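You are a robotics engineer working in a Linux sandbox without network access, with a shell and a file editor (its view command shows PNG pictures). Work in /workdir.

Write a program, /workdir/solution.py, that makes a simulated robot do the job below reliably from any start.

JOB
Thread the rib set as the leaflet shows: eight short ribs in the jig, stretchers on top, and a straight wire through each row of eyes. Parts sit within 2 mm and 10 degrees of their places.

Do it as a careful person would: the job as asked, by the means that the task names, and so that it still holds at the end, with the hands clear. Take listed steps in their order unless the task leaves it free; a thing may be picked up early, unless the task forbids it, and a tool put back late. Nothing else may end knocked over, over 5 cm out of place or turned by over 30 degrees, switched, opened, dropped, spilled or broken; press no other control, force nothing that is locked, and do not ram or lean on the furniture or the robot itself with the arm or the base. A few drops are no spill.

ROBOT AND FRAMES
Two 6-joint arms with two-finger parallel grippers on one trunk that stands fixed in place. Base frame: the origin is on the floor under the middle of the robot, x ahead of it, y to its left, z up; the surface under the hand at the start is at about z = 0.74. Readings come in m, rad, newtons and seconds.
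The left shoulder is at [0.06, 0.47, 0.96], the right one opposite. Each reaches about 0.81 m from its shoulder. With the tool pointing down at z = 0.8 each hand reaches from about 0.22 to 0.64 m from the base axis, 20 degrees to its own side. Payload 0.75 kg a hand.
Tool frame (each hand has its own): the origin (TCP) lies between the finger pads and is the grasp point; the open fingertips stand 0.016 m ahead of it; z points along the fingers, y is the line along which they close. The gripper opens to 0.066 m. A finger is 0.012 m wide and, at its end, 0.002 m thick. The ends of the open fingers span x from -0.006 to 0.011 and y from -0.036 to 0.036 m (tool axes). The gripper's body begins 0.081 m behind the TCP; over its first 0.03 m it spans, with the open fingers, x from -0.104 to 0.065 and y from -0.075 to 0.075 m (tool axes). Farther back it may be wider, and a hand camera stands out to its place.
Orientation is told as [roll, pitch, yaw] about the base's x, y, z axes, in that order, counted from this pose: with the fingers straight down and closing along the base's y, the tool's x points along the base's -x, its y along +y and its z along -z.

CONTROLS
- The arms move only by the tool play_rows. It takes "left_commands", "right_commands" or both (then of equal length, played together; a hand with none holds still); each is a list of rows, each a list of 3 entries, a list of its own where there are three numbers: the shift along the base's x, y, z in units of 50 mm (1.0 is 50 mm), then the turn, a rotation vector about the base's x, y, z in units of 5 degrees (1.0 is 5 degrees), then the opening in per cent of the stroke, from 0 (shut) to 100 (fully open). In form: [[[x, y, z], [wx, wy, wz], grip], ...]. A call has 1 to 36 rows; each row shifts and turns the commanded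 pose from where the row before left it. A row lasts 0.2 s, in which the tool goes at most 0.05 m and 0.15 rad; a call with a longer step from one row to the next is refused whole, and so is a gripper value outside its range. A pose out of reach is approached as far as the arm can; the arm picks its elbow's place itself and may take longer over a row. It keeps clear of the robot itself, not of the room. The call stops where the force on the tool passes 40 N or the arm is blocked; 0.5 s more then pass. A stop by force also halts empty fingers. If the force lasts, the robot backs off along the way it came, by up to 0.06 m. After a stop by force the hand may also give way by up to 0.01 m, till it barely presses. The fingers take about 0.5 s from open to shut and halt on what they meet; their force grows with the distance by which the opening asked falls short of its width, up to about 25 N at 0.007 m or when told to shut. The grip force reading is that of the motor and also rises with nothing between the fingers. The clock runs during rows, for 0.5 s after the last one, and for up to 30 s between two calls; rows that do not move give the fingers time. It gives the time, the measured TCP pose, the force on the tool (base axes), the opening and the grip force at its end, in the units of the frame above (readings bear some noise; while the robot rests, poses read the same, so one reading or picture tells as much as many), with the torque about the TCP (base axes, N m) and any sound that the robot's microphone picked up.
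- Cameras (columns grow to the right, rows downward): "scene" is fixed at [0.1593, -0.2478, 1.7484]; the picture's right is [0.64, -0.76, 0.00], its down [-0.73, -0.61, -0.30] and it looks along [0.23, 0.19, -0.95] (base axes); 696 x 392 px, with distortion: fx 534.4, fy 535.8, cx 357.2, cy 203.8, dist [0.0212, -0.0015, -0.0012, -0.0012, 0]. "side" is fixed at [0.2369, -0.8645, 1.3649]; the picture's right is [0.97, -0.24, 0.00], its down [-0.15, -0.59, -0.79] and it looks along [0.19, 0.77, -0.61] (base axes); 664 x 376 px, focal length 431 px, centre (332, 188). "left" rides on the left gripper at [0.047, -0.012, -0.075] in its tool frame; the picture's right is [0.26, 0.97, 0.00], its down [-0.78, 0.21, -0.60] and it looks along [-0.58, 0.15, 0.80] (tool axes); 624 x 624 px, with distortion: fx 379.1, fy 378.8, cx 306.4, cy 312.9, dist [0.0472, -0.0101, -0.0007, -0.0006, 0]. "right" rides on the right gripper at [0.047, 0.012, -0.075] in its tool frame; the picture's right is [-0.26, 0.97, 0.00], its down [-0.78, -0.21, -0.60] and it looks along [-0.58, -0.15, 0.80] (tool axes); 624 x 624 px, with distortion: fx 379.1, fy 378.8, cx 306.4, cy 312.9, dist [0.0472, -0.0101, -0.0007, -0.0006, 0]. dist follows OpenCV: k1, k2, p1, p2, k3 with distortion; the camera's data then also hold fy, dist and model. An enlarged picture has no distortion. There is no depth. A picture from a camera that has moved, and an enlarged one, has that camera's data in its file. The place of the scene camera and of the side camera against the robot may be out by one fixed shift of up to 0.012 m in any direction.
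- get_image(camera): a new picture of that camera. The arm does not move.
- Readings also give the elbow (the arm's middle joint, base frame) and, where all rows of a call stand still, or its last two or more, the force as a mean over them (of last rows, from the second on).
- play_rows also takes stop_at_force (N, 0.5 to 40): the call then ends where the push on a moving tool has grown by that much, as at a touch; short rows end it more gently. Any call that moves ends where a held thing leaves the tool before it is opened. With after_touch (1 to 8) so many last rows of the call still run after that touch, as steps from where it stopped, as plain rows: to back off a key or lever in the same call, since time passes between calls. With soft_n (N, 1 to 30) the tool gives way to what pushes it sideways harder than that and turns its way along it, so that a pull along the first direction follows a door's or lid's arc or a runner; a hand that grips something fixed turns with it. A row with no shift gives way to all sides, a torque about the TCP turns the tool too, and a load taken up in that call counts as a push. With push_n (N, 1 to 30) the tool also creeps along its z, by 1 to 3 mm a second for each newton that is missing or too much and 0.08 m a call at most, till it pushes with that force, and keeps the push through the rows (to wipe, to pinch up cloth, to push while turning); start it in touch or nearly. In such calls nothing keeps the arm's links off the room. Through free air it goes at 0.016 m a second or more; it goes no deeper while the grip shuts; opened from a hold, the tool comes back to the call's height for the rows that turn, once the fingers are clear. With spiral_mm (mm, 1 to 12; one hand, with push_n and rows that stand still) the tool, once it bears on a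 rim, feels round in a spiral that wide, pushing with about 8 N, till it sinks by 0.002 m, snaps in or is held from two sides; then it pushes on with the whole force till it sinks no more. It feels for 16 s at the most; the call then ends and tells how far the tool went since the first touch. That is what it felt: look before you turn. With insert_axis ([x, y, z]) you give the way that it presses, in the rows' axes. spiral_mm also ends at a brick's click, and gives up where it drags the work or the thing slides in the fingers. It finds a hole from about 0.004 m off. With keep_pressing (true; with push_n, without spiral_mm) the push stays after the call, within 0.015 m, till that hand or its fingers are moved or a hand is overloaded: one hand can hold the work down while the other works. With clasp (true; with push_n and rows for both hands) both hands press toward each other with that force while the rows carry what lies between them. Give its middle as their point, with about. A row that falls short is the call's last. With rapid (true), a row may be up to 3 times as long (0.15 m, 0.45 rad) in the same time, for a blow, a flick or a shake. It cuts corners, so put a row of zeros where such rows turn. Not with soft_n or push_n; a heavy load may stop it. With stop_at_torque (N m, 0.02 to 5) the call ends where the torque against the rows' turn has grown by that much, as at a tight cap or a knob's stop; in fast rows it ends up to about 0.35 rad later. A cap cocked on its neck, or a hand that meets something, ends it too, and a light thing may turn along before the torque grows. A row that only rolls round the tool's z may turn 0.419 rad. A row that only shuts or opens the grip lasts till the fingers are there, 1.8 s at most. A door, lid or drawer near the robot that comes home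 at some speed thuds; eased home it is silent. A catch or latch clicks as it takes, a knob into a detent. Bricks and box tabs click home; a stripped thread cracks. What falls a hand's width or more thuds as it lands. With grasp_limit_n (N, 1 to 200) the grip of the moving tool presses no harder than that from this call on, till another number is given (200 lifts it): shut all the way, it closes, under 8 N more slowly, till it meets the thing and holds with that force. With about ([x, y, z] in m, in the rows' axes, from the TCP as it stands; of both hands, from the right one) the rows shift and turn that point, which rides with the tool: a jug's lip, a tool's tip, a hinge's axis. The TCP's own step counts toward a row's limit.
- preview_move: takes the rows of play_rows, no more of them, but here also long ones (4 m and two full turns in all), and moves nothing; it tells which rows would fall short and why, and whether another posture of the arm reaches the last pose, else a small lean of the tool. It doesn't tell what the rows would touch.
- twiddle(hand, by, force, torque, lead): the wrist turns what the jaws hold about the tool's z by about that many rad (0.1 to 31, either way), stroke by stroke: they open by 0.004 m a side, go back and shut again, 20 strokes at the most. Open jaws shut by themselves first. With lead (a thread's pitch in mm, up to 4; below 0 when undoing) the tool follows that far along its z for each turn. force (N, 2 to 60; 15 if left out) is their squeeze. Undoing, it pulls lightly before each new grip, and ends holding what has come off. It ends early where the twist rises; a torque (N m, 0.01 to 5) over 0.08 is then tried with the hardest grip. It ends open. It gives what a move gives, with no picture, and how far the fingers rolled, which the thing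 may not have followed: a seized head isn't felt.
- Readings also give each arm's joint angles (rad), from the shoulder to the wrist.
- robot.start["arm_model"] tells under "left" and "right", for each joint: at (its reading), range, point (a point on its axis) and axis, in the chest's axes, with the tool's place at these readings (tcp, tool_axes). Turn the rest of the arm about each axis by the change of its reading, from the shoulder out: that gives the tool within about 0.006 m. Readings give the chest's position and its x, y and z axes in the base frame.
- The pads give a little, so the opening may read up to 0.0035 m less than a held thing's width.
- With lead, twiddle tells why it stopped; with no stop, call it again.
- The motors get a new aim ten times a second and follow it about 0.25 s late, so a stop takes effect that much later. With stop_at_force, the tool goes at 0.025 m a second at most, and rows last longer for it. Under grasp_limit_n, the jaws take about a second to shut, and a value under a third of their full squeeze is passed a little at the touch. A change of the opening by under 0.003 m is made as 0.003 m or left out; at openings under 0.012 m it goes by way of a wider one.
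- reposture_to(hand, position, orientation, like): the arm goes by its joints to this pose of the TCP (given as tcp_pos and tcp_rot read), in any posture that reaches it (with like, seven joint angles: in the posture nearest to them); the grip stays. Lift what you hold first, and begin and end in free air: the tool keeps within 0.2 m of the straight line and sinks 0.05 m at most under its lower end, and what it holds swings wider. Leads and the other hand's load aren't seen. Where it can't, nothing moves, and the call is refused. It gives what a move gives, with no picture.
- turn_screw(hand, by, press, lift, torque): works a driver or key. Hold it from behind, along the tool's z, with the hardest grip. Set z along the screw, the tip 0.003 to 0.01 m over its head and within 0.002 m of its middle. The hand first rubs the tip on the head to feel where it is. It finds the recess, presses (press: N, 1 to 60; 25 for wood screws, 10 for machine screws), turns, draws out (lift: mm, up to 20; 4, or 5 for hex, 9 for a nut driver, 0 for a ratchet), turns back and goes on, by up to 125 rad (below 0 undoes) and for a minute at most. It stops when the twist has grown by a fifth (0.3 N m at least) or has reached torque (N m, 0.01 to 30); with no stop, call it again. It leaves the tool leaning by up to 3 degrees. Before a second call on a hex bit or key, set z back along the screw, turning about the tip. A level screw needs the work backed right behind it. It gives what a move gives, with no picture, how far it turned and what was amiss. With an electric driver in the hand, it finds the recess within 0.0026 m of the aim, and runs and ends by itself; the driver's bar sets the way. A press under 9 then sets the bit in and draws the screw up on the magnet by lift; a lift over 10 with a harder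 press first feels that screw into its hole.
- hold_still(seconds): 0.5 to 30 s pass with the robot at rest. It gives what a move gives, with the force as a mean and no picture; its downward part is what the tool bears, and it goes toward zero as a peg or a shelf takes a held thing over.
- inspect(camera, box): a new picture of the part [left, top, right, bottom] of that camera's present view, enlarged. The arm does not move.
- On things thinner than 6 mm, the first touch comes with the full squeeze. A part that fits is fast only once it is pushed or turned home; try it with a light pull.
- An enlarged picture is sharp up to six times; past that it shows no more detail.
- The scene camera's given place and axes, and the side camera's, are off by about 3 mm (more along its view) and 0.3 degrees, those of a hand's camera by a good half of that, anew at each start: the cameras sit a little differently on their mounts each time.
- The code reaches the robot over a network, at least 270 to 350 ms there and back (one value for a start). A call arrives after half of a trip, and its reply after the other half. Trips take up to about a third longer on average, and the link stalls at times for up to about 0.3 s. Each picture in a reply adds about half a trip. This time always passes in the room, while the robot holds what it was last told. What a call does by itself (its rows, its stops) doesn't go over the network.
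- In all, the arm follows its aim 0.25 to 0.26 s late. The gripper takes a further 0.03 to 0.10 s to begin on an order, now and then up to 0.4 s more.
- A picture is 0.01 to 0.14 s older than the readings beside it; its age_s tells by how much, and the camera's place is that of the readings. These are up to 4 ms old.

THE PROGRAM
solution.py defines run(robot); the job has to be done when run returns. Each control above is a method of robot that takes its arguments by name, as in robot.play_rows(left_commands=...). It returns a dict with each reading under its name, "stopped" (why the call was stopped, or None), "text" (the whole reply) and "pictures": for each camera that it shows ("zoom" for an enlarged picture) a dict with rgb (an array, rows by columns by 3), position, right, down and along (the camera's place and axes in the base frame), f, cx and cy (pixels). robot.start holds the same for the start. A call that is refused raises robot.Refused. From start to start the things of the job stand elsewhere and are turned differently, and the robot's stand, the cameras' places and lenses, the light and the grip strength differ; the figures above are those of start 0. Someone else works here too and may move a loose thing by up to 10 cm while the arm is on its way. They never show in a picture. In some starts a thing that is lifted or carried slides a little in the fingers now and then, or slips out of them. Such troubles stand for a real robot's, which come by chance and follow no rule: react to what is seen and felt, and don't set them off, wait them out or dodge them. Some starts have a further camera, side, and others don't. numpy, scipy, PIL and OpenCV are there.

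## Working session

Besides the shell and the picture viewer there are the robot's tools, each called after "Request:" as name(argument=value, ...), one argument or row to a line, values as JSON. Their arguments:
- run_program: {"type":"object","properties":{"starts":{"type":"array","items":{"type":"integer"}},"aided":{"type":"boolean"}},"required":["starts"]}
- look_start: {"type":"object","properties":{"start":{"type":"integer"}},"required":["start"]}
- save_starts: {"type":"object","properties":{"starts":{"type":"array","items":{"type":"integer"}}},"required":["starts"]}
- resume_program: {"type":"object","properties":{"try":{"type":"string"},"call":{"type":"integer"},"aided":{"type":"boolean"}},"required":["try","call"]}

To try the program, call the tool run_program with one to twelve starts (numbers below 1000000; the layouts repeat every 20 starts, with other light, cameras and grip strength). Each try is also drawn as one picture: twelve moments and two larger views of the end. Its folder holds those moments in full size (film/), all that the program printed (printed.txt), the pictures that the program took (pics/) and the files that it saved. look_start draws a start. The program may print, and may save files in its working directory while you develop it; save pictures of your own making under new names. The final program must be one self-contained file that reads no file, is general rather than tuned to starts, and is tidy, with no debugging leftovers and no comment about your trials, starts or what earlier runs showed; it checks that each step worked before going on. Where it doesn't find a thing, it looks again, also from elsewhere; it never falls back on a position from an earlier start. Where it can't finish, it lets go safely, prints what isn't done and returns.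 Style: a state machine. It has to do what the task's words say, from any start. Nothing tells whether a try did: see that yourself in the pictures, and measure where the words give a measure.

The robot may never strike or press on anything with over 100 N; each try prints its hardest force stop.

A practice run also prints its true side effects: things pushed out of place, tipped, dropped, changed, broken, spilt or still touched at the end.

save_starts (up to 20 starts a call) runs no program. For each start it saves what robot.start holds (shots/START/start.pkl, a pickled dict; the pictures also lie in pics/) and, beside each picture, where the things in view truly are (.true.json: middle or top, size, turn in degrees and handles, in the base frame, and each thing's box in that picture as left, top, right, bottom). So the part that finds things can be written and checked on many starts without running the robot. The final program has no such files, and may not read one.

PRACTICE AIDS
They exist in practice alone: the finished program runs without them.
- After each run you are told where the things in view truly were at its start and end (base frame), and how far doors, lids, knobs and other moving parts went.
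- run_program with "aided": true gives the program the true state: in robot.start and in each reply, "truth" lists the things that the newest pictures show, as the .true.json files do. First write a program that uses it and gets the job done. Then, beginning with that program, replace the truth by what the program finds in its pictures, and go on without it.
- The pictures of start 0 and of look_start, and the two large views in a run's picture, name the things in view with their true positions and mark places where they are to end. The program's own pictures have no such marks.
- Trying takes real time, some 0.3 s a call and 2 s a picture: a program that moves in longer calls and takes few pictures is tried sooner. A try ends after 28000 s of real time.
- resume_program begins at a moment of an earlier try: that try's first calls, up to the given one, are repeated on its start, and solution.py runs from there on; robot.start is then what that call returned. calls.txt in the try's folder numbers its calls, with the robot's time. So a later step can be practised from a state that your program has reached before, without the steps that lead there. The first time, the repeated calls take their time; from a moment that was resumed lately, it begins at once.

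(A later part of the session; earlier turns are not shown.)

```bash
cd /workdir; cat src/p1_shapes.py; cat src/p2_vision.py
```

```text
"""Threads the rib set: eight ribs into the jig, then a wire through each row of eyes.

Lengths are in mm and poses are 4 x 4 matrices.  The hand cameras fit edge models of the jig, the holders and the
parts; from these fits the program learns how far each arm's readings lie from the truth, and from its own moves how
far each arm trails its command.  The class Job at the end is the state machine.
"""
import contextlib
import functools
import itertools

import cv2
import numpy as np
from scipy.linalg import block_diag, cho_factor, cho_solve, eigh
from scipy.ndimage import gaussian_filter1d, maximum_filter1d
from scipy.optimize import linear_sum_assignment
from scipy.spatial import ConvexHull
from scipy.spatial.transform import Rotation


# ---------------------------------------------------------------------------------------------------------- poses

def pose(rot=None, at=(0, 0, 0)):
    out = np.eye(4)
    if rot is not None:
        out[:3, :3] = rot
    out[:3, 3] = at
    return out


def shift(x=0, y=0, z=0):
    return pose(None, (x, y, z))


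def spin(axis, rad):
    """The rotation about the axis 0, 1 or 2."""
    out, a, b = np.eye(3), (axis + 1) % 3, (axis + 2) % 3
    out[a, a] = out[b, b] = np.cos(rad)
    out[b, a], out[a, b] = np.sin(rad), -np.sin(rad)
    return out


def turn(axis, degrees):
    return pose(spin("xyz".index(axis), np.radians(degrees)))


def inverse(t):
    return pose(t[:3, :3].T, -t[:3, :3].T @ t[:3, 3])


def apply(t, points):
    return np.asarray(points, float) @ t[:3, :3].T + t[:3, 3]


def rotvec(rot):
    return Rotation.from_matrix(rot).as_rotvec()


def from_twist(x):
    return pose(Rotation.from_rotvec(x[3:]).as_matrix(), x[:3])


def to_twist(t):
    return np.r_[t[:3, 3], rotvec(t[:3, :3])]


def adjoint(t):
    """Carries a small twist from a pose's own frame to the frame that it is given in."""
    out = block_diag(t[:3, :3], t[:3, :3])
    out[:3, 3:] = np.cross(t[:3, 3], t[:3, :3].T).T
    return out


def spread(mm, rad):
    """The covariance of a twist with these standard deviations."""
    return np.diag(np.r_[np.ones(3) * mm, np.ones(3) * rad] ** 2)


def carry(t, cov):
    return adjoint(t) @ cov @ adjoint(t).T


def heading(t):
    return np.degrees(np.arctan2(t[1, 0], t[0, 0]))


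def on_table(t):
    """The nearest pose that stands flat on the table."""
    return shift(t[0, 3], t[1, 3], TABLE) @ turn("z", heading(t))


# --------------------------------------------------------------------------------------------------------- shapes
# The jig and the holders have their origin on the table under their middle, and x along the parts that they hold.
# A rib has its origin on the rod's axis at the joint, x toward the top eye and z toward the stretcher.

TABLE = 740.5
JIG_SLOTS = (3.5 - np.arange(8)) * 22.0         # from the left to the right
RACK_SLOTS = (3.5 - np.arange(8)) * 24.0
WIRE_SLOTS = (18.0, -18.0)
JIG_SEAT, RACK_SEAT, WIRE_SEAT = 21.45, 20.7, 17.9
COMBS = ((135.0, 26.46), (-115.0, 32.0))        # x and top of the comb for the top eyes and for the stretcher eyes
COMB_END, GROOVE_DEPTH = 96.0, 5.75
RIB_TIP, RIB_EYE, STRETCHER_EYE, STRETCHER_HEIGHT = -144.8, 135.0, -115.3, 5.45
WIRE_END, WIRE_RADIUS = 110.0, 0.6
PAD_MIDDLE, FINGER_END = 3.5, 16.7              # along the tool's x and z
FINGER_THICKNESS, FINGER_SLOPE = 1.74, 24.1     # at its end, and of its outer face in degrees

NOTHING, PLATE, COMB, FINGER, WOOD, ROD, MASK = range(7)     # stuffs; a mask covers edges but has none


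class Shape:
    """A set of convex solids, each given by its corners and its stuff."""

    def __init__(self, solids):
        self.solids, edges = [], []
        for corners, stuff in solids:
            corners = np.asarray(corners, float)
            planes = ConvexHull(corners).equations
            planes = planes[np.unique(np.round(planes, 4) + 0.0, axis=0, return_index=True)[1]]
            touching = np.abs(corners @ planes[:, :3].T + planes[:, 3]) < 1e-4
            for a, b in itertools.combinations(range(len(planes)), 2):
                both = corners[touching[:, a] & touching[:, b]]
                if len(both) > 1 and stuff != MASK:
                    along = both @ np.cross(planes[a, :3], planes[b, :3])
                    edges.append((both[along.argmin()], both[along.argmax()]))
            self.solids.append((corners, planes, stuff))
        self.edges = np.array(edges)


def block(x0, x1, y0, y1, z0, z1, lead=0, cut=(0, 0, 0, 0)):
    """The corners of a box whose four sides are cut back by `cut` over the top `lead` of its height."""
    layers = [(z0, (0, 0, 0, 0)), (z1, cut)] + [(z1 - lead, (0, 0, 0, 0))] * (lead > 0)
    return [(x, y, z) for z, (a, b, c, d) in layers for x in (x0 + a, x1 - b) for y in (y0 + c, y1 - d)]


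def rod(x0, x1, z, radius):
    angles = (np.arange(8) + 0.5) * np.pi / 4
    return [(x, 1.03 * radius * np.cos(a), z + 1.03 * radius * np.sin(a)) for x in (x0, x1) for a in angles]


def eye(x, z):
    return [(x + 3.22 * np.cos(a), y, z + 3.22 * np.sin(a)) for y in (-1.17, 1.17) for a in np.arange(12) * np.pi / 6]


def teeth(slots, half_slot, half_length):
    """The stretches of a rail that its slots leave standing."""
    slots = np.sort(slots)
    return list(zip(np.r_[-half_length, slots + half_slot], np.r_[slots - half_slot, half_length]))


def rib_mask(y, z, way=1):
    """Covers a rib in a slot, so that its holder is fitted alike with and without it."""
    parts = block(RIB_TIP, 138.3, -1.9, 1.9, -2, 3.3), block(-119, 6, -1.9, 1.9, 2, 8.8)
    return [(np.array(part) * (way, 1, 1) + (0, y, z), MASK) for part in parts]


def jig_shape():
    solids = [(block(-159.8, 159.8, -104.9, 104.9, 0, 5.4), PLATE),
              (block(-154, -145.25, -COMB_END, COMB_END, 5.4, 26.46, 4, (0, 3, 0, 0)), COMB)]
    for x, top in COMBS:
        solids.append((block(x - 11, x + 11, -COMB_END, COMB_END, 5.4, 17.5), COMB))
        for a, b in teeth(JIG_SLOTS, 1.79, COMB_END):
            solids += [(block(x - 11, x - 0.87, a, b, 17.5, top, 4, (0, 2.2, 2.47, 2.47)), COMB),
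                       (block(x + 0.87, x + 11, a, b, 17.5, top, 4, (2.2, 0, 2.47, 2.47)), COMB),
                       (block(x - 0.87, x + 0.87, a, b, 17.5, top - GROOVE_DEPTH), COMB)]
        solids += [(block(x - 11, x - 5, y - 1.79, y + 1.79, 17.5, 19.9), COMB) for y in JIG_SLOTS]
    solids += [(block(138.47, 146, y - 1.79, y + 1.79, 17.5, 26.46, 4, (3, 0, 0, 0)), COMB) for y in JIG_SLOTS]
    return Shape(solids + [part for y in JIG_SLOTS for part in rib_mask(y, JIG_SEAT)])


def rack_shape():
    solids = [(block(-150, 150, -102.5, 102.5, 0, 7.8), WOOD)]
    for x in (-90, 90):
        solids.append((block(x - 5, x + 5, -94, 94, 7.8, 19.2), WOOD))
        solids += [(block(x - 5, x + 5, a, b, 19.2, 28.1, 1.2, (0, 0, 0.85, 0.85)), WOOD)
                   for a, b in teeth(RACK_SLOTS, 1.8, 94)]
    return Shape(solids + [part for y in RACK_SLOTS for way in (1, -1) for part in rib_mask(y, RACK_SEAT, way)])


def wire_rack_shape():
    solids = [(block(-115, 115, -37.5, 37.5, 0, 7.6), WOOD)]
    for x in (-70, 70):
        solids.append((block(x - 4, x + 4, -28, 28, 7.6, 17.2), WOOD))
        solids += [(block(x - 4, x + 4, a, b, 17.2, 19.7, 1.3, (0, 0, 1.1, 1.1)), WOOD)
                   for a, b in teeth(WIRE_SLOTS, 1, 28)]
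    return Shape(solids + [(block(-WIRE_END, WIRE_END, y - 1, y + 1, 17.2, 18.8), MASK) for y in WIRE_SLOTS])


def finger_solids(width, stuff, margin=0.0):
    outline = [(x, y, FINGER_END + margin) for x in (-1.42 - margin, 8.52 + margin)
               for y in (-margin, FINGER_THICKNESS + margin)]
    outline += [(x, y, -28.3) for x in (-17.4 - margin, 17.25 + margin) for y in (4.6 - margin, 21.9 + margin)]
    return [([(x, side * (width / 2 + y), z) for x, y, z in outline], stuff) for side in (-1, 1)]


def knuckle_solids(width):
    outline = ((17, -26), (23.5, -38), (26.5, -48), (26.5, -70), (-28, -70), (-17, -26))
    return [([(x, side * (width / 2 + y), z) for x, z in outline for y in ((16 - z) * 0.085, 34)], MASK)
            for side in (-1, 1)]


@functools.lru_cache(None)
def hand_mask(width):
    return Shape(finger_solids(width, MASK, 0.7) + knuckle_solids(width))


RIB = Shape([(rod(-141, 132.1, 0, 1.5), ROD), (rod(-112.4, -5.85, STRETCHER_HEIGHT, 1.27), ROD),
             (eye(RIB_EYE, 0), MASK), (eye(STRETCHER_EYE, STRETCHER_HEIGHT), MASK),
             (rod(RIB_TIP, -141, 0, 1.45), MASK), (block(-5.85, 5.63, -1.64, 1.64, -1.85, 7.63), MASK)])
RIB_MASK = Shape(rib_mask(0, 0))
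WIRE_MASK = Shape([(block(-WIRE_END, WIRE_END, -1, 1, -0.7, 0.9), MASK)])
COMB_MASK = Shape([(block(x - 11, x + 11, -COMB_END, COMB_END, 5.4, top), MASK) for x, top in COMBS])


# --------------------------------------------------------------------------------------------------------- vision

class View:
    """A picture with its camera.  `hidden` lists the shapes, with their poses to the camera, that cover parts of it."""

    def __init__(self, picture, place=None, hidden=()):
        self.rgb = np.asarray(picture["rgb"])
        self.height, self.width = self.rgb.shape[:2]
        self.f = np.array([picture["f"], picture.get("fy") or picture["f"]], float)
        self.centre = np.array([picture["cx"], picture["cy"]], float)
        self.dist = np.zeros(5) if picture.get("dist") is None else np.array(picture["dist"], float)
        self.place = self.stated_place(picture) if place is None else place
        self.hidden = list(hidden)
        self.tone = np.log(cv2.GaussianBlur(self.rgb.astype(np.float32), (0, 0), 0.7) + 60)
        self.arm = self.joints = None

    @staticmethod
    def stated_place(picture):
        axes = np.array([picture["right"], picture["down"], picture["along"]], float).T
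        return pose(Rotation.from_matrix(axes).as_matrix(), np.array(picture["position"]) * 1000)

    def project(self, points):
        x, y = np.moveaxis(points[..., :2] / np.maximum(points[..., 2:], 1e-3), -1, 0)
        r = np.minimum(x * x + y * y, 2.5)
        k1, k2, p1, p2, k3 = self.dist
        x, y, gain = np.clip(x, -5, 5), np.clip(y, -5, 5), 1 + r * (k1 + r * (k2 + r * k3))
        bent = [x * gain + 2 * p1 * x * y + p2 * (r + 2 * x * x), y * gain + p1 * (r + 2 * y * y) + 2 * p2 * x * y]
        return np.stack(bent, -1) * self.f + self.centre

    def inside(self, pixels, margin=3):
        return ((pixels > margin) & (pixels < (self.width - 1 - margin, self.height - 1 - margin))).all(-1)

    def shows(self, points, others=()):
        """Which of the points, given to the camera, are in the picture and not covered."""
        points = np.reshape(points, (-1, 3))
        depth = cast(self.hidden + list(others), points / np.maximum(points[:, 2:], 1e-3))[0]
        return (points[:, 2] > 15) & self.inside(self.project(points)) & (depth > points[:, 2] - 0.3)

    def motion(self, points, normals):
        """How far each point moves along its normal in the picture for a twist in the camera's frame."""
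        pull = np.c_[normals, -(normals * points[:, :2]).sum(1) / points[:, 2]] * (self.f[0] / points[:, 2:])
        return np.c_[pull, np.cross(points, pull)]

    def across(self, pixels, normals, reach):
        """The tones along each normal, from -reach to reach pixels."""
        offsets, along = np.arange(-reach, reach + 1), normals[:, ::-1] * (1, -1)
        return sum(sample(self.tone, (pixels + k * along)[:, None] + offsets[:, None] * normals[:, None])
                   for k in (-2, 0, 2)) / 3


def sample(image, pixels):
    pixels = pixels.astype(np.float32)
    return cv2.remap(image, pixels[..., 0], pixels[..., 1], cv2.INTER_LINEAR, borderMode=cv2.BORDER_REPLICATE)


def cast(scene, rays):
    """The depth, normal and stuff of the first solid that each ray (x, y, 1) meets."""
    depth, normal, stuff = np.full(len(rays), np.inf), np.zeros((len(rays), 3)), np.zeros(len(rays), int)
    for shape, place in scene:
        origin, local = inverse(place)[:3, 3], rays @ place[:3, :3]
        for corners, planes, what in shape.solids:
            seen = apply(place, corners)
            near = np.arange(len(rays) if seen[:, 2].max() > 1 else 0)
            if seen[:, 2].min() > 1:
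                flat = seen[:, :2] / seen[:, 2:]
                (x0, y0), (x1, y1) = flat.min(0), flat.max(0)
                near = np.flatnonzero((rays[:, 0] >= x0) & (rays[:, 0] <= x1) & (rays[:, 1] >= y0) & (rays[:, 1] <= y1))
            if len(near):
                slope = local[near] @ planes[:, :3].T
                slope[slope == 0] = 1e-12
                meet = -(planes[:, :3] @ origin + planes[:, 3]) / slope
                entries = np.where(slope < 0, meet, -np.inf)
                entry = entries.max(1)
                hit = (entry < np.where(slope > 0, meet, np.inf).min(1)) & (entry > 0) & (entry < depth[near])
                near = near[hit]
                depth[near], normal[near], stuff[near] = entry[hit], planes[entries[hit].argmax(1), :3], what
    return depth, normal, stuff


def edge_tables():
    """For each pair of stuffs: the change of tone across their edge where it is known, and whether to use the edge."""
    change, usable = np.zeros((7, 7, 3)), np.ones((7, 7), bool)
    lighter, warmer = np.ones(3) / 3 ** 0.5, np.array([2, -1, -1]) / 6 ** 0.5
    for dark in (ROD, FINGER):
        change[dark], change[:, dark] = lighter, -lighter
    change[NOTHING, WOOD], change[WOOD, NOTHING] = warmer, -warmer
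    usable[MASK] = usable[:, MASK] = usable[FINGER, FINGER] = usable[ROD, ROD] = False
    return change, usable


TONE_CHANGE, USABLE = edge_tables()


class Edges:
    """Points on those edges of a shape that a view should show."""

    def __init__(self, view, shape, place, others, gap=7):
        self.view = view
        a, b = apply(place, shape.edges[:, 0]), apply(place, shape.edges[:, 1])
        low, high = np.zeros(len(a)), np.ones(len(a))
        (left, top), (right, bottom) = -view.centre / view.f, ((view.width, view.height) - view.centre) / view.f
        for plane in ((0, 0, 1, -15), (1, 0, -left, 0), (-1, 0, right, 0), (0, 1, -top, 0), (0, -1, bottom, 0)):
            da, db = a @ plane[:3] + plane[3], b @ plane[:3] + plane[3]
            cross = da / np.where(da == db, 1e-9, da - db)
            low, high = np.where(da < 0, np.maximum(low, cross), low), np.where(db < 0, np.minimum(high, cross), high)
            high[(da < 0) & (db < 0)] = -1
        a, b = (a + (b - a) * low[:, None])[high > low], (a + (b - a) * high[:, None])[high > low]
        span = (b[:, :2] / b[:, 2:] - a[:, :2] / a[:, 2:]) * view.f[0]
        length = np.linalg.norm(span, axis=1)
        count = np.where(length > 4, np.maximum(1, length // gap), 0).astype(int)
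        i = np.repeat(np.arange(len(a)), count)
        part = (np.arange(len(i)) - np.repeat(np.cumsum(count) - count, count) + 0.5) / count[i]
        part = part * a[i, 2] / (part * a[i, 2] + (1 - part) * b[i, 2])
        points, normals = a[i] + (b - a)[i] * part[:, None], span[i, ::-1] * (-1, 1) / length[i, None]
        aside = np.c_[normals, np.zeros(len(i))] / view.f[0]
        rays = np.concatenate([points / points[:, 2:] + aside * step for step in (-1.5, -0.02, 0.02, 1.5)])
        depth, face, stuff = cast([(shape, place), *others, *view.hidden], rays)
        depth, face, stuff = depth.reshape(4, -1), face.reshape(4, -1, 3), stuff.reshape(4, -1)
        alike, flat = stuff[:-1] == stuff[1:], np.abs(face[:-1] - face[1:]).sum(2) < 0.3
        keep = (np.abs(depth[1:3].min(0) - points[:, 2]) < 0.5) & alike[0] & alike[2]
        keep &= ~alike[1] | (flat[0] & ~flat[1] & flat[2])
        keep &= USABLE[stuff[1], stuff[2]] & view.inside(view.project(points))
        self.points, self.normals = apply(inverse(place), points[keep]), normals[keep]
        self.pixels, self.stuff = view.project(points[keep]), stuff[1:3, keep]

    def __len__(self):
        return len(self.points)

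    def strength(self, reach):
        """How much of an edge of the right kind there is at each offset from -reach - 1 to reach + 1."""
        tones = self.view.across(self.pixels, self.normals, reach + 2)
        step, wanted = tones[:, 2:] - tones[:, :-2], TONE_CHANGE[self.stuff[0], self.stuff[1]]
        signed = np.einsum("ijk,ik->ij", step, wanted)
        return np.where(wanted.any(1)[:, None], signed, np.linalg.norm(step, axis=2)) / 1.73


class Ridges:
    """Points on the axis of a wire where a view should show it, as a thin bright line."""

    def __init__(self, view, shape, place, others, stations=np.arange(3 - WIRE_END, WIRE_END - 2)):
        points = np.outer(stations, (1, 0, 0))
        self.shown = view.shows(apply(place, points), others)
        self.view, self.points = view, points[self.shown]
        seen = apply(place, self.points)
        self.pixels = view.project(seen)
        along = view.project(seen + place[:3, 0]) - self.pixels
        self.normals = along[:, ::-1] * (-1, 1) / np.linalg.norm(along, axis=1, keepdims=True)
        self.flank = np.minimum(np.rint(WIRE_RADIUS * view.f[0] / seen[:, 2] + 1.5), 12).astype(int)

    def __len__(self):
        return len(self.points)

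    def strength(self, reach):
        """How much brighter than both its flanks each offset from -reach - 1 to reach + 1 is."""
        light = self.view.across(self.pixels, self.normals, reach + 13).mean(2)
        rows, at = np.arange(len(light))[:, None], np.arange(12, 2 * reach + 15)
        flanks = [light[rows, at + way * self.flank[:, None]] for way in (-1, 1)]
        return light[:, at] - np.maximum(*flanks)


def wire_end(view, place, way, others):
    """How far a wire's end at this side reaches past where `place` has it, or None if the view doesn't show that."""
    past = np.arange(-30, 30, 0.25)
    line = Ridges(view, None, place, others, way * (WIRE_END + past))
    if len(line) < 40:
        return None
    past, bright = past[line.shown], line.strength(1).max(1)
    last = np.cumsum(np.minimum(bright, 0.14) - 0.07).argmax()
    clear = 10 < last < len(past) - 10 and past[last + 10] - past[last - 10] < 5.5
    return past[last] - 0.4 if clear else None


def joint_gap(view, place, others):
    """How far along a rib its joint, a gap in the dark rod, lies from where `place` has it; None if it doesn't show."""
    past, pattern = np.arange(-40, 40, 0.25), np.r_[[-1 / 32] * 16, [1 / 46] * 46, [-1 / 32] * 16]
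    points = apply(place, np.outer(past, (1, 0, 0)))
    tones, shown = sample(view.tone, view.project(points)[None])[0], view.shows(points, others)
    if shown.sum() < 100:
        return None
    odd = np.minimum(np.linalg.norm(tones - np.median(tones[shown], 0), axis=1) / 0.4, 1)
    score = np.nan_to_num(np.convolve(np.where(shown, odd, np.nan), pattern, "valid"))
    return past[score.argmax()] + (len(pattern) - 1) / 8 if score.max() > 0.5 else None


def dark_band(view, place, stations, others):
    """How much darker than both its sides a band along a rib is, and how wide it is."""
    points, offsets = apply(place, np.outer(stations, (1, 0, 0))), np.arange(-5, 9.1, 0.5)
    up = np.cross(points, place[:3, 0])
    up *= np.sign(up @ place[:3, 2])[:, None] / np.linalg.norm(up, axis=1, keepdims=True)
    grid = points + offsets[:, None, None] * up
    shown = view.shows(grid, others).reshape(len(offsets), -1).all(0)
    if shown.sum() < 5:
        return np.nan, np.nan
    tones = np.median(sample(view.tone, view.project(grid))[:, shown], axis=1)
    light = tones @ (1.6, 0.4, -1)          # a grey gleam on the rod counts as dark against wood
    ground = min(light[:6].max(), light[-6:].max())
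    depth = max(ground - light.min(), 1e-3)
    return depth, 0.5 * np.clip(4 * (ground - light) / depth - 1.2, 0, 1).sum()


def summits(strength):
    middle = strength[:, 1:-1]
    return np.where((middle > strength[:, :-2]) & (middle >= strength[:, 2:]), middle, 0)


def candidates(strength, reach):
    """The offsets of the four strongest peaks on each line, and how much each can be trusted."""
    peaks, rows = summits(strength), np.arange(len(strength))[:, None]
    order = np.argsort(-peaks, 1)[:, :4]
    a, b, c = (strength[rows, order + k] for k in range(3))
    fine = np.clip(0.5 * (a - c) / np.minimum(a - 2 * b + c, -1e-6), -0.5, 0.5)
    return order - reach + fine, np.clip((peaks[rows, order] - 0.012) / 0.04, 0, 1)


def search(strength, motion, reach, rng):
    """The unit-normal step that lays the points on the strongest peaks, by a cross-entropy search."""
    chosen = rng.permutation(len(motion))[:400]
    score = np.sqrt(np.clip((summits(strength[chosen]) - 0.012) / 0.12, 0, 1)).astype(np.float32)
    motion, offsets = motion[chosen].astype(np.float32), np.arange(2 * reach + 1)
    pool = rng.normal(size=(2500, 6)) * 1.3
    for blur in np.geomspace(max(reach / 6, 1.5), 1.2, 7):
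        soft = (score[:, None] * np.exp(-0.5 * ((offsets[:, None] - offsets) / blur) ** 2).astype(np.float32)).max(2)
        soft -= 0.7 * soft.mean(1, keepdims=True)
        soft[:, [0, -1]] = 0
        at = np.clip(np.rint(pool.astype(np.float32) @ motion.T).astype(int) + reach, 0, 2 * reach)
        value = soft.ravel()[at + np.arange(len(soft)) * len(offsets)].mean(1) - 0.002 * (pool ** 2).sum(1)
        best = pool[np.argsort(-value)[:40]]
        step = np.linalg.cholesky(np.linalg.inv(motion.T @ motion / len(motion) / (0.45 * blur) ** 2 + 4 * np.eye(6)))
        pool = np.r_[best, np.repeat(best, 20, 0) + rng.normal(size=(800, 6)) @ step.T]
    return best[0]


class Fit:
    """Fits a shape to one or more views, from a guess of its pose with a covariance in the shape's own frame.

    `sights` pairs each view with the pose of the guess's frame to its camera.  `share` is the part of the expected
    edges that was found, and `weakest` that part among the edges that fix the worst-supported direction.
    """

    TRUST = 1.5     # in one edge point, per square pixel

    def __init__(self, shape, sights, guess, cov, others=(), kind=Edges, seed=0):
        self.shape, self.sights, self.others, self.kind = shape, sights, others, kind
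        self.pose, self.info, self.count, self.share, self.weakest = guess, np.zeros((6, 6)), 0, 0.0, 0.0
        rng, prior = np.random.default_rng(seed), np.linalg.inv(cov)
        for scale in (1, 0.3):
            marks, root = self.marks(), np.linalg.cholesky(cov) * scale
            if not marks:
                return
            motion = self.motion(marks) @ root
            reach = int(min(70, 3.2 * np.percentile(np.linalg.norm(motion, axis=1), 85)))
            if reach > 3:
                strength = np.concatenate([part.strength(reach + 2) for part, _ in marks])
                self.pose = self.pose @ from_twist(root @ search(strength, motion, reach + 2, rng))
        for reach in (5, 3):
            marks = self.marks()
            if not marks:
                return
            offsets, trust = candidates(np.concatenate([part.strength(reach) for part, _ in marks]), reach)
            for width in np.maximum(np.array([0.6, 0.45, 0.33, 0.25, 0.2]) * reach, 1):
                miss = offsets - self.moved(marks)[:, None]
                weight = trust / (1 + (miss / width) ** 2) ** 2
                miss, weight = miss[np.arange(len(miss)), weight.argmax(1)], weight.max(1)
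                motion = self.motion(marks)
                self.info = self.TRUST * motion.T @ (motion * weight[:, None])
                pull = self.TRUST * motion.T @ (weight * miss) - prior @ to_twist(inverse(guess) @ self.pose)
                self.pose = self.pose @ from_twist(np.linalg.solve(self.info + prior, pull))
        self.count, self.share, self.weights, self.found = len(weight), weight.mean(), weight, marks
        self.weakest = eigh(self.info + prior, self.TRUST * motion.T @ motion + prior, eigvals_only=True)[0]
        self.cov = np.linalg.inv(self.info + prior)

    def marks(self):
        marks = [(self.kind(view, self.shape, frame @ self.pose, [(s, frame @ t) for s, t in self.others]), frame)
                 for view, frame in self.sights]
        return [(part, frame) for part, frame in marks if len(part) > 3]

    def motion(self, marks):
        return np.concatenate([part.view.motion(apply(frame @ self.pose, part.points), part.normals)
                               @ adjoint(frame @ self.pose) for part, frame in marks])

    def moved(self, marks):
        return np.concatenate([((part.view.project(apply(frame @ self.pose, part.points)) - part.pixels)
                                * part.normals).sum(1) for part, frame in marks])


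class ColourMap:
    """The table from above, as several views show it: how much each cell looks like table, wood or bare metal."""

    CELL, CORNER, SIZE = 4.0, np.array([130.0, -680.0]), (160, 330)
    TINTS = {"table": (0.0, 0.0), "wood": (0.62, -0.2), "metal": (0.33, 0.24)}      # red and blue, against the table

    def __init__(self, views):
        cells = self.CORNER + self.CELL * np.stack(np.indices(self.SIZE), -1)
        ground = np.dstack([cells, np.full(self.SIZE, TABLE + 7)])
        self.votes = {name: np.zeros(self.SIZE, np.float32) for name in self.TINTS}
        total = np.full(self.SIZE, 0.3, np.float32)
        for view in views:
            points = apply(inverse(view.place), ground)
            colour = np.log(sample(cv2.blur(view.rgb, (3, 3)), view.project(points)) + 4.0)
            tint, light = colour[..., [0, 2]] - colour[..., [1]], colour[..., 1]
            seen = view.shows(points).reshape(self.SIZE)
            green = seen & (tint[..., 0] < -0.18) & (tint[..., 1] < -0.08) & (light > 3.8)
            if green.sum() < 200:
                continue
            tint, light = tint - np.median(tint[green], 0), light - np.median(light[green])
            away = np.stack([np.linalg.norm(tint - centre, axis=-1) for centre in self.TINTS.values()])
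            seen &= (away.min(0) < 0.25) & (light > np.where(away.argmin(0) == 2, -0.1, -0.6))
            for k, name in enumerate(self.TINTS):
                self.votes[name] += seen & (away.argmin(0) == k)
            total += seen
        for name in self.TINTS:
            self.votes[name] /= total

    def find(self, tint, half_length, half_width):
        """The best place for a board of this tint and size with table around it, and its score up to 1."""
        radius = int((np.hypot(half_length, half_width) + 30) / self.CELL)
        grid = self.CELL * (np.stack(np.indices((2 * radius + 1,) * 2), -1) - radius)
        inner = 2 * self.votes[tint] - sum(self.votes.values())
        outer = self.votes["table"] - self.votes[tint]
        best = (-1, None)
        for angle in np.arange(-90, 90, 2.5):
            beyond = (np.abs(grid @ turn("z", angle)[:2, :2]) - (half_length, half_width)).max(-1)
            score = sum(0.5 * cv2.filter2D(votes, -1, (part / part.sum()).astype(np.float32), borderType=0)
                        for votes, part in ((inner, beyond < -2), (outer, (beyond > 2) & (beyond < 26))))
            if score.max() > best[0]:
                x, y = self.CORNER + self.CELL * np.array(np.unravel_index(score.argmax(), self.SIZE))
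                best = (float(score.max()), shift(x, y, TABLE) @ turn("z", angle))
        return best
```

```bash
cd /workdir; cat src/p3_arm.py; cat src/p4_parts.py
```

```text
# ----------------------------------------------------------------------------------------------------------- arms

DOWN = pose(np.diag([-1.0, 1, -1]))         # the tool at roll, pitch and yaw zero
UPPER_ARM, FOREARM, HAND = np.array([59.55, 0, 300]), 300.0, 199.75
JOINT_LOW, JOINT_HIGH = np.array([-2.9, -1.7, 0.5, -2.9, 0.2, -2.95]), np.array([2.9, 1.19, 2.9, 2.9, 2.1, 2.95])
STROKE = 66.0
FINGERTIPS = [(0, y, FINGER_END) for y in (-36, 36)]
GRIPPER_BODY = [(x, y, -81) for x in (-104, 65) for y in (-75, 75)]
ATTITUDES = [turn("z", yaw) @ turn("x", roll) @ turn("y", lean) @ DOWN
             for yaw in range(0, 360, 30) for roll in (-20, 0, 20) for lean in (0, 15, 30, 45)]
PLATFORM_EDGE, PLATFORM_TOP = 186.0, 833.0  # the robot's own, between the shoulders


def line(start, goal):
    step = rotvec(start[:3, :3].T @ goal[:3, :3])
    return [pose(start[:3, :3] @ Rotation.from_rotvec(step * s).as_matrix(), (1 - s) * start[:3, 3] + s * goal[:3, 3])
            for s in np.linspace(0, 1, 9)]


class Trouble(Exception):
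    """A step did not go as planned."""


class Servo:
    """A Kalman filter for how far the joints rest from their aims: sag, a local bias, friction and an unknown start."""

    SAG, BIAS, START, FRICTION, LOADED = slice(0, 5), slice(5, 11), slice(11, 17), slice(17, 23), 23
    BIAS_SPREAD = np.array([0.8, 1.6, 1.2, 0.9, 1.3, 0.8]) / 1000
    NOISE = np.array([0.7, 1.2, 1.6, 1.3, 1.8, 1.6]) / 1000

    def __init__(self):
        self.state = np.r_[15, 7, 12, 5, 7, np.zeros(12), 4.5, 13, 7, 2.2, 2.3, 4.7, 9] / 1000
        self.cov = np.diag(np.r_[[0.005] * 5, self.BIAS_SPREAD, np.zeros(6), 0.3 * self.state[17:]] ** 2)

    def terms(self, joints, ways, tool, jacobian):
        """The joints' distance from their aims per unit of the state, after they have moved in these ways."""
        terms = np.zeros((6, len(self.state)))
        reach = np.array([np.cos(joints[0]), np.sin(joints[0]), 0]) @ tool[:3, 2]
        terms[1, 0] = np.sin(joints[1] + 0.196)
        terms[1, 1] = terms[2, 2] = np.sin(joints[1] + joints[2])
        terms[2, 3], terms[3:5, 4] = reach, -jacobian[2, 3:5] / HAND
        terms[:, self.BIAS], terms[:, self.FRICTION] = np.eye(6), -np.diag(ways)
        terms[1, self.LOADED] = -ways[1] * (terms[1, :2] @ (0.88, 0.41) - 1)
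        terms[:, self.START] = np.linalg.solve(jacobian, block_diag(np.eye(3), tool[:3, :3]))
        return terms

    def restart(self, tool, jacobian, doubt):
        slack = block_diag(np.eye(3), tool[:3, :3].T) @ jacobian * self.state[self.FRICTION] * doubt
        self.state[self.START], self.cov[self.START], self.cov[:, self.START] = 0, 0, 0
        self.cov[self.START, self.START] = slack @ slack.T + spread(1.5 * doubt, 0.003 * doubt)

    def travel(self, distance):
        kept = np.exp(-distance / 0.4)
        self.state[self.BIAS] *= kept
        self.cov[self.BIAS] *= kept
        self.cov[:, self.BIAS] *= kept
        self.cov[self.BIAS, self.BIAS] += np.diag(self.BIAS_SPREAD ** 2 * (1 - kept ** 2))

    def learn(self, terms, lag, moved):
        for row, value, noise in zip(terms[moved], lag[moved], self.NOISE[moved]):
            miss, gain = value - row @ self.state, self.cov @ row
            variance = max(row @ gain + noise ** 2, miss ** 2 / 9)
            self.state += gain * miss / variance
            self.cov -= np.outer(gain, gain) / variance


class Arm:
    """One arm with its camera.  Its poses are those of its own readings."""

    def __init__(self, robot, name):
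        self.robot, self.name, self.side = robot, name, 1 if name == "left" else -1
        self.shoulder = np.array([60.0, 470 * self.side, 960])
        axes = [[0.256 * self.side, -0.776, -0.577], [0.967, 0.206 * self.side, 0.152 * self.side], [0, -0.597, 0.802]]
        self.mount = pose(Rotation.from_matrix(axes).as_matrix(), (47.2, -12.5 * self.side, -74.9))
        self.servo, self.load, self.mate, self.squeeze, self.calibrated = Servo(), None, None, Rib.squeeze, False
        self.read(robot.start)
        self.opening = self.width
        self.rebase(1)

    def read(self, reply):
        rot = Rotation.from_euler("xyz", reply[self.name + "_tcp_rot"]).as_matrix()
        self.tool = pose(rot, 1000 * np.array(reply[self.name + "_tcp_pos"])) @ DOWN
        self.joints = self.solve(self.tool)
        self.width = 1000 * reply[self.name + "_gripper_width"]

    def chain(self, q):
        """The tool's pose and its Jacobian at these joint angles."""
        rot, at, axes, points = np.eye(3), self.shoulder, [], []
        for axis, angle, link in zip((2, 1, 1, 2, 1, 2), q, (0, UPPER_ARM, (0, 0, FOREARM), 0, 0, (0, 0, HAND))):
            axes.append(rot[:, axis])
            points.append(at)
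            rot = rot @ spin(axis, angle)
            at = at + rot @ (np.zeros(3) + link)
        return pose(rot, at), np.r_[np.cross(axes, at - np.array(points)).T, np.array(axes).T]

    def solve(self, tool):
        """The joint angles for a pose, with the elbow up; out of reach, the elbow's angle falls below its limit."""
        wrist = tool[:3, 3] - HAND * tool[:3, 2] - self.shoulder
        upper, crank = np.linalg.norm(UPPER_ARM), np.arctan2(UPPER_ARM[0], UPPER_ARM[2])
        cosine = (wrist @ wrist - upper ** 2 - FOREARM ** 2) / (2 * upper * FOREARM)
        bend = np.arccos(np.clip(cosine, -1, 1)) - max(cosine - 1, 0)
        waist = np.arctan2(wrist[1], wrist[0])
        lift = np.arctan2(np.hypot(*wrist[:2]), wrist[2]) - crank
        lift -= np.arctan2(FOREARM * np.sin(bend), upper + FOREARM * np.cos(bend))
        rest = (spin(2, waist) @ spin(1, lift + bend + crank)).T @ tool[:3, :3]
        return np.array([waist, lift, bend + crank, np.arctan2(rest[1, 2], rest[0, 2]),
                         np.arccos(np.clip(rest[2, 2], -1, 1)), np.arctan2(rest[2, 1], -rest[2, 0])])

    def room(self, *tools):
        """How far the joints stay from their limits at these poses, in rad."""
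        return min(np.minimum(q - JOINT_LOW, (JOINT_HIGH - q) * (1, 3, 1, 1, 1, 1)).min() for q in map(self.solve, tools))

    def terms(self, joints, ways):
        return self.servo.terms(joints, ways, *self.chain(joints))

    def aim_for(self, joints, ways):
        return self.chain(joints - self.terms(joints, ways) @ self.servo.state)[0]

    def rebase(self, doubt):
        """Starts afresh from the reading, where the commanded pose is not known."""
        self.ways = np.zeros(6)
        self.servo.restart(*self.chain(self.joints), doubt)
        self.aim = self.aim_for(self.joints, self.ways)

    def headroom(self, tool):
        """How far the hand and its load pass above the things on the table and above the robot's platform."""
        points = apply(tool, FINGERTIPS + GRIPPER_BODY + (list(self.load.ends()) if self.load else []))
        return (points[:, 2] - np.where(points[:, 0] < PLATFORM_EDGE + 30, PLATFORM_TOP + 25, TABLE + 55)).min()

    def arc(self, goal):
        """Poses along a line in joint space, raised where too low; by way of an upright hand if that leaves more room."""
        start, end, arcs = self.joints, self.solve(goal), []
        upright = [np.array([q[0], 0.15, 1.6, 0, 1.39, np.clip(q[3] + q[5], -2.8, 2.8)]) for q in (start, end)]
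        for stops in ([start, end], [start, *upright, end]):
            tools = [self.chain(q)[0] for a, b in zip(stops, stops[1:]) for q in np.linspace(a, b, 25)]
            lifts = np.maximum([-self.headroom(tool) for tool in tools], 0)
            lifts = gaussian_filter1d(maximum_filter1d(lifts, 7), 1.5, mode="nearest")
            arcs.append([shift(z=lift) @ tool for lift, tool in zip(lifts, tools)])
            if self.room(*arcs[-1]) > -0.05:
                break
        return max(arcs, key=lambda arc: self.room(*arc))

    def timed(self, tools, pace):
        """Joint angles, row by row, along these poses, with a gentle start and end."""
        path = np.array([self.solve(tool) for tool in tools])
        if np.abs(np.diff(path, axis=0)).max() > 1 or path[:, 2].min() < 0.35:
            raise Trouble(f"the {self.name} arm has no way to its goal")
        steps = [to_twist(inverse(a) @ b).reshape(2, 3) for a, b in zip(tools, tools[1:])]
        along = np.r_[0, np.cumsum((np.linalg.norm(steps, axis=2) / (pace, 0.11)).max(1) + 1e-6)]
        ramp = min(3.0, np.sqrt(along[-1]) + 1)
        speed = np.minimum(1, (np.arange(int(np.ceil(along[-1] + ramp))) + 0.5) / ramp)
        parts = np.r_[0, np.cumsum(speed * speed[::-1])]
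        return np.array([np.interp(parts * along[-1] / parts[-1], along, angles) for angles in path.T]).T

    def rows_along(self, tools, pace):
        """Command rows along the poses, each aim led ahead of its joint by what sag and friction will take."""
        rows, path = [], self.timed(tools, pace)
        steps = np.diff(path, axis=0)
        trend = steps * (np.abs(steps).sum() / np.maximum(np.abs(steps).sum(1, keepdims=True), 1e-9))
        for joints, self.ways in zip(path[1:], np.sign(trend) * (np.abs(trend) > Servo.NOISE)):
            aim = self.aim_for(joints, self.ways)
            move, twist = aim[:3, 3] - self.aim[:3, 3], rotvec(aim[:3, :3] @ self.aim[:3, :3].T)
            count = int(max(np.linalg.norm(move) / 49, np.linalg.norm(twist) / 0.148)) + 1
            rows += [[(move / count / 50).tolist(), (np.degrees(twist) / count / 5).tolist(), self.percent()]] * count
            self.aim = aim
        return rows

    def percent(self):
        return float(np.clip(100 * self.opening / STROKE, 0, 100))

    def play(self, rows):
        for first in range(0, len(rows), 36):
            reply = self.robot.play_rows(grasp_limit_n=self.squeeze, **{self.name + "_commands": rows[first:first + 36]})
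            self.read(reply)
            self.mate.read(reply)
            if self.load and self.width < self.load.least_width:
                self.load, fault = None, "its load has slipped out"
            else:
                fault = reply["stopped"] or ("out of reach" in reply["text"] and "out of reach")
            if fault:
                self.rebase(2)
                raise Trouble(f"the {self.name} arm has stopped: {fault}")

    def drive(self, rows, free):
        """Plays the rows.  Only a move in free air teaches the servo model."""
        before = self.joints
        self.play(rows)
        self.servo.travel(np.linalg.norm(self.joints - before))
        if free:
            self.servo.learn(self.terms(self.joints, self.ways), self.joints - self.solve(self.aim), self.ways != 0)

    def move(self, *goals, pace=36.0, free=True):
        """Goes straight through the goals at `pace` mm a row."""
        legs = [line(start, goal) for start, goal in zip((self.tool, *goals), goals)]
        self.drive([row for leg in legs for row in self.rows_along(leg, pace)], free)

    def travel(self, goal, opening=None):
        """Rises clear of the table's things, sets the opening, crosses to above the goal and comes down on it."""
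        arc = self.arc(goal)
        self.timed(arc, 36)
        rows = self.rows_along(line(self.tool, arc[0]), 30) if arc[0][2, 3] > self.tool[2, 3] + 2 else []
        self.opening = self.opening if opening is None else opening
        if arc[-1][2, 3] > goal[2, 3] + 5:
            rows += self.rows_along(arc, 36) + self.rows_along(line(arc[-1], goal), 24)
        else:
            rows += self.rows_along(arc[:-1] + [goal], 36)
        self.drive(rows, True)

    def miss(self, goal):
        error = to_twist(inverse(goal) @ self.tool)
        return np.linalg.norm(error[:3]), np.linalg.norm(error[3:])

    def settle(self, goal, mm=1.3, rad=0.007):
        for _ in range(4):
            if np.all(np.less(self.miss(goal), (mm, rad))):
                break
            self.move(goal, pace=8)

    def grip(self, opening):
        self.opening = opening
        self.play([[[0, 0, 0], [0, 0, 0], self.percent()]])

    def let_go(self):
        self.load = None
        self.grip(14)
        self.move(shift(z=15) @ self.tool, pace=10)

    def view(self, picture=None):
        picture = picture or self.robot.get_image(camera=self.name)["pictures"][self.name]
        camera = inverse(self.mount)
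        view = View(picture, self.tool @ self.mount, [(hand_mask(round(self.width * 2) / 2), camera)])
        view.arm, view.joints = self, self.joints
        return view

    def sees(self, tool, points):
        """Which of the points lie well within the camera's view, and between or above the open fingers."""
        points = apply(inverse(tool @ self.mount), points)
        rays = points @ self.mount[:3, :3].T
        aside = self.mount[1, 3] + rays[:, 1] / np.maximum(rays[:, 2], 1e-3) * (FINGER_END - self.mount[2, 3])
        free = (np.abs(aside) < (0 if self.load else 29)) | (rays[:, 0] > -0.3 * rays[:, 2])
        return free & (np.abs(points[:, :2]).max(1) < 0.74 * points[:, 2])

    def calibrate(self, view):
        """Finds where the camera really sits, from the open fingers in its picture."""
        view.hidden, camera = [], inverse(self.mount)
        fit = Fit(Shape(finger_solids(self.width, FINGER) + knuckle_solids(self.width)), [(view, camera)], np.eye(4),
                  carry(self.mount, spread((1.2, 1.2, 2.5), 0.003)))
        self.calibrated = fit.share > 0.7
        if self.calibrated:
            self.mount = inverse(camera @ fit.pose)
        return self.calibrated


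# ------------------------------------------------------------------------------------------------------- the atlas

class Thing:
    """The jig or a holder.  `rest` is its rough pose, and `stay` counts the places at which it has been found."""

    def __init__(self, name, shape, tint, half_size, cover=None):
        self.name, self.shape, self.tint, self.half_size = name, shape, tint, half_size
        self.bare = Shape([(corners, stuff) for corners, _, stuff in shape.solids if stuff != MASK])
        self.cover = cover or self.bare
        self.rest, self.stay, self.wander = None, 0, 0.0

    def place_by(self, colours):
        """Takes a new rough pose from a colour map, and tells whether that shows one."""
        score, rest = colours.find(self.tint, *self.half_size)
        if score > 0.45:
            self.rest, self.stay, self.wander = rest, self.stay + 1, 100.0
        return score > 0.45

    def disturb(self, mm):
        """Allows for its having slid about this far."""
        self.wander += mm ** 2


class Sighting:
    """A thing as an arm sees it in one posture, and how the arm's unknown errors would shift it."""

    FIXED = np.r_[[0.015] * 3, [0.025] * 3, [1.0] * 3, [0.005] * 3, [1.5] * 3, [0.004] * 3]
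    SMOOTH = np.r_[0.001, 0.002, 0.002, 0.003, 0.003, 0.003, [0.3] * 3, [0.001] * 3]
    SCALE = np.array([0.7, 0.4, 0.4, 0.7, 0.6, 1.2])
    SLIDE, SEAT, TABLE_HEIGHT = spread((1, 1, 0), (0, 0, 0.004)), spread(0.3, 0.001), spread((0, 0, 3), 0)

    def __init__(self, thing, arm, joints):
        tool, jacobian = arm.chain(joints)
        back = inverse(thing.rest)
        moving = np.c_[adjoint(back @ shift(*tool[:3, 3])) @ jacobian, adjoint(back @ tool)]
        self.fixed = np.c_[moving, adjoint(back @ shift(*arm.shoulder))] * self.FIXED
        self.smooth, self.posture = moving * self.SMOOTH, joints / self.SCALE
        self.arm, self.thing, self.stay, self.wander = arm, thing, thing.stay, thing.wander

    def shared(self, other):
        cov = self.TABLE_HEIGHT.copy()
        if other.arm is self.arm:
            alike = np.exp(-0.5 * np.sum((self.posture - other.posture) ** 2))
            cov += self.fixed @ other.fixed.T + alike * self.smooth @ other.smooth.T
        if other.thing is self.thing and other.stay == self.stay:
            cov += self.SEAT + self.SLIDE * min(self.wander, other.wander)
        return cov


class Atlas:
    """A Gaussian process over all sightings: it tells where a thing stands by an arm's readings, in any posture."""

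    SURE = 6.0          # the doubt up to which a hand may go close

    def __init__(self):
        self.sightings, self.cov, self.values = [], np.zeros((0, 0)), np.zeros(0)

    def links(self, sighting):
        return np.hstack([np.zeros((6, 0))] + [sighting.shared(other) for other in self.sightings])

    def expect(self, thing, arm, joints):
        """The thing's pose by this arm's readings, and its covariance in the thing's own frame."""
        sighting = Sighting(thing, arm, joints)
        links, cov = self.links(sighting), sighting.shared(sighting)
        gain = cho_solve(self.factor, links.T).T if self.sightings else links
        return thing.rest @ from_twist(gain @ self.values), cov - gain @ links.T

    def add(self, thing, arm, joints, place, cov):
        sighting = Sighting(thing, arm, joints)
        links = self.links(sighting)
        self.cov = np.block([[self.cov, links.T], [links, sighting.shared(sighting) + cov]])
        self.values = np.r_[self.values, to_twist(inverse(thing.rest) @ place)]
        self.factor = cho_factor(self.cov)
        self.sightings.append(sighting)

    def goal(self, thing, arm, relative):
        """The reading at which the arm's tool truly has this pose in the thing's frame."""
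        joints = arm.solve(thing.rest @ relative)
        for _ in range(2):
            goal = self.expect(thing, arm, joints)[0] @ relative
            joints = arm.solve(goal)
        return goal

    def hand(self, thing, arm):
        """The tool's true pose in the thing's frame."""
        return inverse(self.expect(thing, arm, arm.joints)[0]) @ arm.tool

    def doubt(self, thing, arm, joints):
        """About how many mm the thing may stand from where this arm expects it."""
        return np.sqrt(np.trace(self.expect(thing, arm, joints)[1][:3, :3]))

    def sight(self, thing, view):
        """Fits the thing in a hand's view and learns from that.  Gives the thing's pose to the camera, or None."""
        place, cov = self.expect(thing, view.arm, view.joints)
        frame, near_hand = inverse(view.place) @ place, inverse(place) @ view.arm.chain(view.joints)[0]
        unsure, fits = self.doubt(thing, view.arm, view.joints) > self.SURE, []
        for slide in (0, 4, 8, 12) if unsure else (0, 4):
            doubt = 1.5 * cov + carry(near_hand, spread(0.4, 0.002)) + Sighting.SLIDE * slide ** 2
            fits.append(Fit(thing.shape, [(view, frame)], np.eye(4), doubt, seed=slide))
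            if fits[-1].share > 0.65 + 0.1 * unsure and fits[-1].weakest > 0.45:
                break
        fit = max(fits, key=lambda fit: fit.share)
        moved = np.linalg.norm((fit.pose @ near_hand - near_hand)[:3, 3])
        least = (80, 0.62, 0.35) if unsure else (40, 0.55, 0.3 if moved > 4 else 0)
        if np.any(np.less((fit.count, fit.share, fit.weakest), least)):
            return None
        noise = np.linalg.inv(fit.info + np.linalg.inv(spread(50, 0.2))) + carry(near_hand, spread(0.12, 0.0008))
        step = to_twist(fit.pose)
        if step @ np.linalg.solve(cov + noise, step) > 30:
            thing.disturb(np.hypot(moved, step[5] / 0.004))
        self.add(thing, view.arm, view.joints, place @ fit.pose, noise)
        return frame @ fit.pose


# -------------------------------------------------------------------------------------------------------- the parts

class Part:
    """A rib or a wire.  It lies at `place` in the frame of `thing`, or a hand holds it at `in_tool`."""

    KNOWN = spread((1, 0.5, 0.5), (0.015, 0.003, 0.003))     # the doubt of a place that has been seen before

    def __init__(self, thing, place):
        self.thing, self.place, self.in_tool, self.mishaps = thing, place, None, 0

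    @classmethod
    def grip(cls, x, lean, roll=0):
        """The tool's pose on a part, with the camera toward the part's -x and the wrist leaning that way."""
        return shift(x) @ turn("x", roll) @ turn("y", -lean) @ DOWN @ shift(-PAD_MIDDLE, 0, cls.depth - FINGER_END)

    def ends(self):
        return apply(self.in_tool, [(-self.half_length, 0, 0), (self.half_length, 0, 0)])

    def pads(self):
        """The middle of the pads' hold, in the tool's frame."""
        return shift(PAD_MIDDLE, 0, FINGER_END - self.depth)

    def pinched(self, in_tool):
        """Where the closing fingers bring a part that lies between them."""
        foot = (inverse(in_tool) @ self.pads())[0, 3]
        along, at = in_tool[:3, 0] * (1, 0, 1), apply(in_tool, (foot, 0, 0)) * (1, 0, 1)
        along /= np.linalg.norm(along)
        up = in_tool[:3, 2] * (1, float(foot > 0), 1)
        side = np.cross(up, along) / np.linalg.norm(np.cross(up, along))
        return pose(np.c_[along, side, np.cross(along, side)], at - foot * along)

    def fit(self, sights, doubt=KNOWN):
        """Corrects the place, except along the part, from views paired with its thing's pose.  Gives the share seen."""
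        fit = Fit(self.shape, sights, self.place, doubt, [(self.thing.bare, np.eye(4))], self.marks)
        self.place = fit.pose
        return fit.share if fit.count > 15 else 0.0

    def fit_along(self, sights):
        """Corrects the place along the part, and tells whether the views show enough for that."""
        offsets = [self.offset(view, frame @ self.place, [(self.thing.cover, frame)]) for view, frame in sights]
        offsets = [offset for offset in offsets if offset is not None]
        if offsets and abs(np.mean(offsets)) > self.coarseness:
            self.place = self.place @ shift(np.mean(offsets))
        return bool(offsets)


class Rib(Part):
    name, shape, mask, marks, offset = "rib", RIB, RIB_MASK, Edges, staticmethod(joint_gap)
    half_length, depth, least_width, squeeze = -RIB_TIP, 6.0, 0.6, 200
    coarseness, sinking = 1.8, 2.0

    @classmethod
    def laying_grip(cls, lean):
        """Takes rod and stretcher together, which keeps the rib upright and its near end in the camera's view."""
        return cls.grip(-70 + 0.25 * lean, lean)

    @classmethod
    def find(cls, thing, seat, sights):
        """The rib that slanting views show at or near a seat, either way round, or None."""
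        for way in (0, 180):
            rib = cls(thing, seat @ turn("z", way))
            rib.fit(sights, spread((1, 1.2, 2), (0.06, 0.015, 0.008)))
            (dark, wide), (far_dark, far_wide) = rib.bands(sights)
            if min(dark, far_dark) > 0.15 and wide > far_wide:      # the stretcher makes the near half the wider
                rib.fit_along(sights)
                return rib
        return None

    def bands(self, sights):
        """The darkness and width of the near and the far half, as a mean over the views that show both."""
        bands = [[dark_band(view, frame @ self.place, half * np.arange(10, 108, 3), [(self.thing.cover, frame)])
                  for half in (-1, 1)] for view, frame in sights]
        return np.mean([both for both in bands if np.isfinite(both).all()] or [np.zeros((2, 2))], axis=0)

    def seated(self, slot):
        stations = np.array([(-100, 0, 0), (120, 0, 0)])
        misses = apply(inverse(jig_seat(slot)) @ self.place, stations) - stations
        return bool(np.all(np.abs(misses) < (3.5, 1.6, 2.0)))


class Wire(Part):
    """A wire goes in with its -x end ahead."""

    name, shape, mask, marks = "wire", None, WIRE_MASK, Ridges
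    half_length, depth, least_width, squeeze = WIRE_END, 4.0, -1.0, 3
    coarseness, sinking = 0.0, 0.2
    HOLD = 18.0         # behind the middle, so that the wire's weight is over the comb when the fingers let go
    ENTRY = [(6, 4, 0), (8, 3, 2), (11, 7, -2), (13, 3, 0)]     # depth, dip and sway, which work the tip to the floor

    @staticmethod
    def offset(view, place, others):
        for way in (1, -1):
            past = wire_end(view, place, way, others)
            if past is not None:
                return way * past
        return None

    @classmethod
    def find(cls, thing, seat, sights):
        """The wire that the views show at or near a seat, or None."""
        wire = cls(thing, seat)
        found = wire.fit(sights, spread((1, 1.5, 0.8), (0.01, 0.004, 0.012))) > 0.45 and wire.fit_along(sights)
        return wire if found else None

    @staticmethod
    def pusher(lean, side=1, depth=7.0):
        """The pose at which the outer face of a shut finger stands upright against the wire's +x end."""
        face = FINGER_THICKNESS + depth * np.tan(np.radians(FINGER_SLOPE))
        return (shift(WIRE_END) @ turn("x", lean) @ turn("y", FINGER_SLOPE) @ turn("z", 90 * side) @ DOWN
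                @ shift(-PAD_MIDDLE, -face * side, depth - FINGER_END))


def jig_seat(slot):
    return shift(0, JIG_SLOTS[slot], JIG_SEAT)


def wire_seat(row):
    x, top = COMBS[row]
    return shift(x, 0, top - GROOVE_DEPTH + WIRE_RADIUS) @ turn("z", -90)


def feeding(row, hold, roll, depth, rise, dip=0.0, aside=0.0):
    """The pose of a wire that is held at `hold`, with its tip `depth` into a comb and the hold `rise` over the groove.

    The tip lies on the groove's floor, or is turned `dip` under it about the pads, between which the wire can pivot.
    """
    length = WIRE_END + hold
    return (wire_seat(row) @ shift(length + COMB_END - depth, aside, rise) @ pose(spin(1, -rise / length))
            @ turn("x", roll) @ pose(spin(1, -dip / length)) @ shift(-hold))
```

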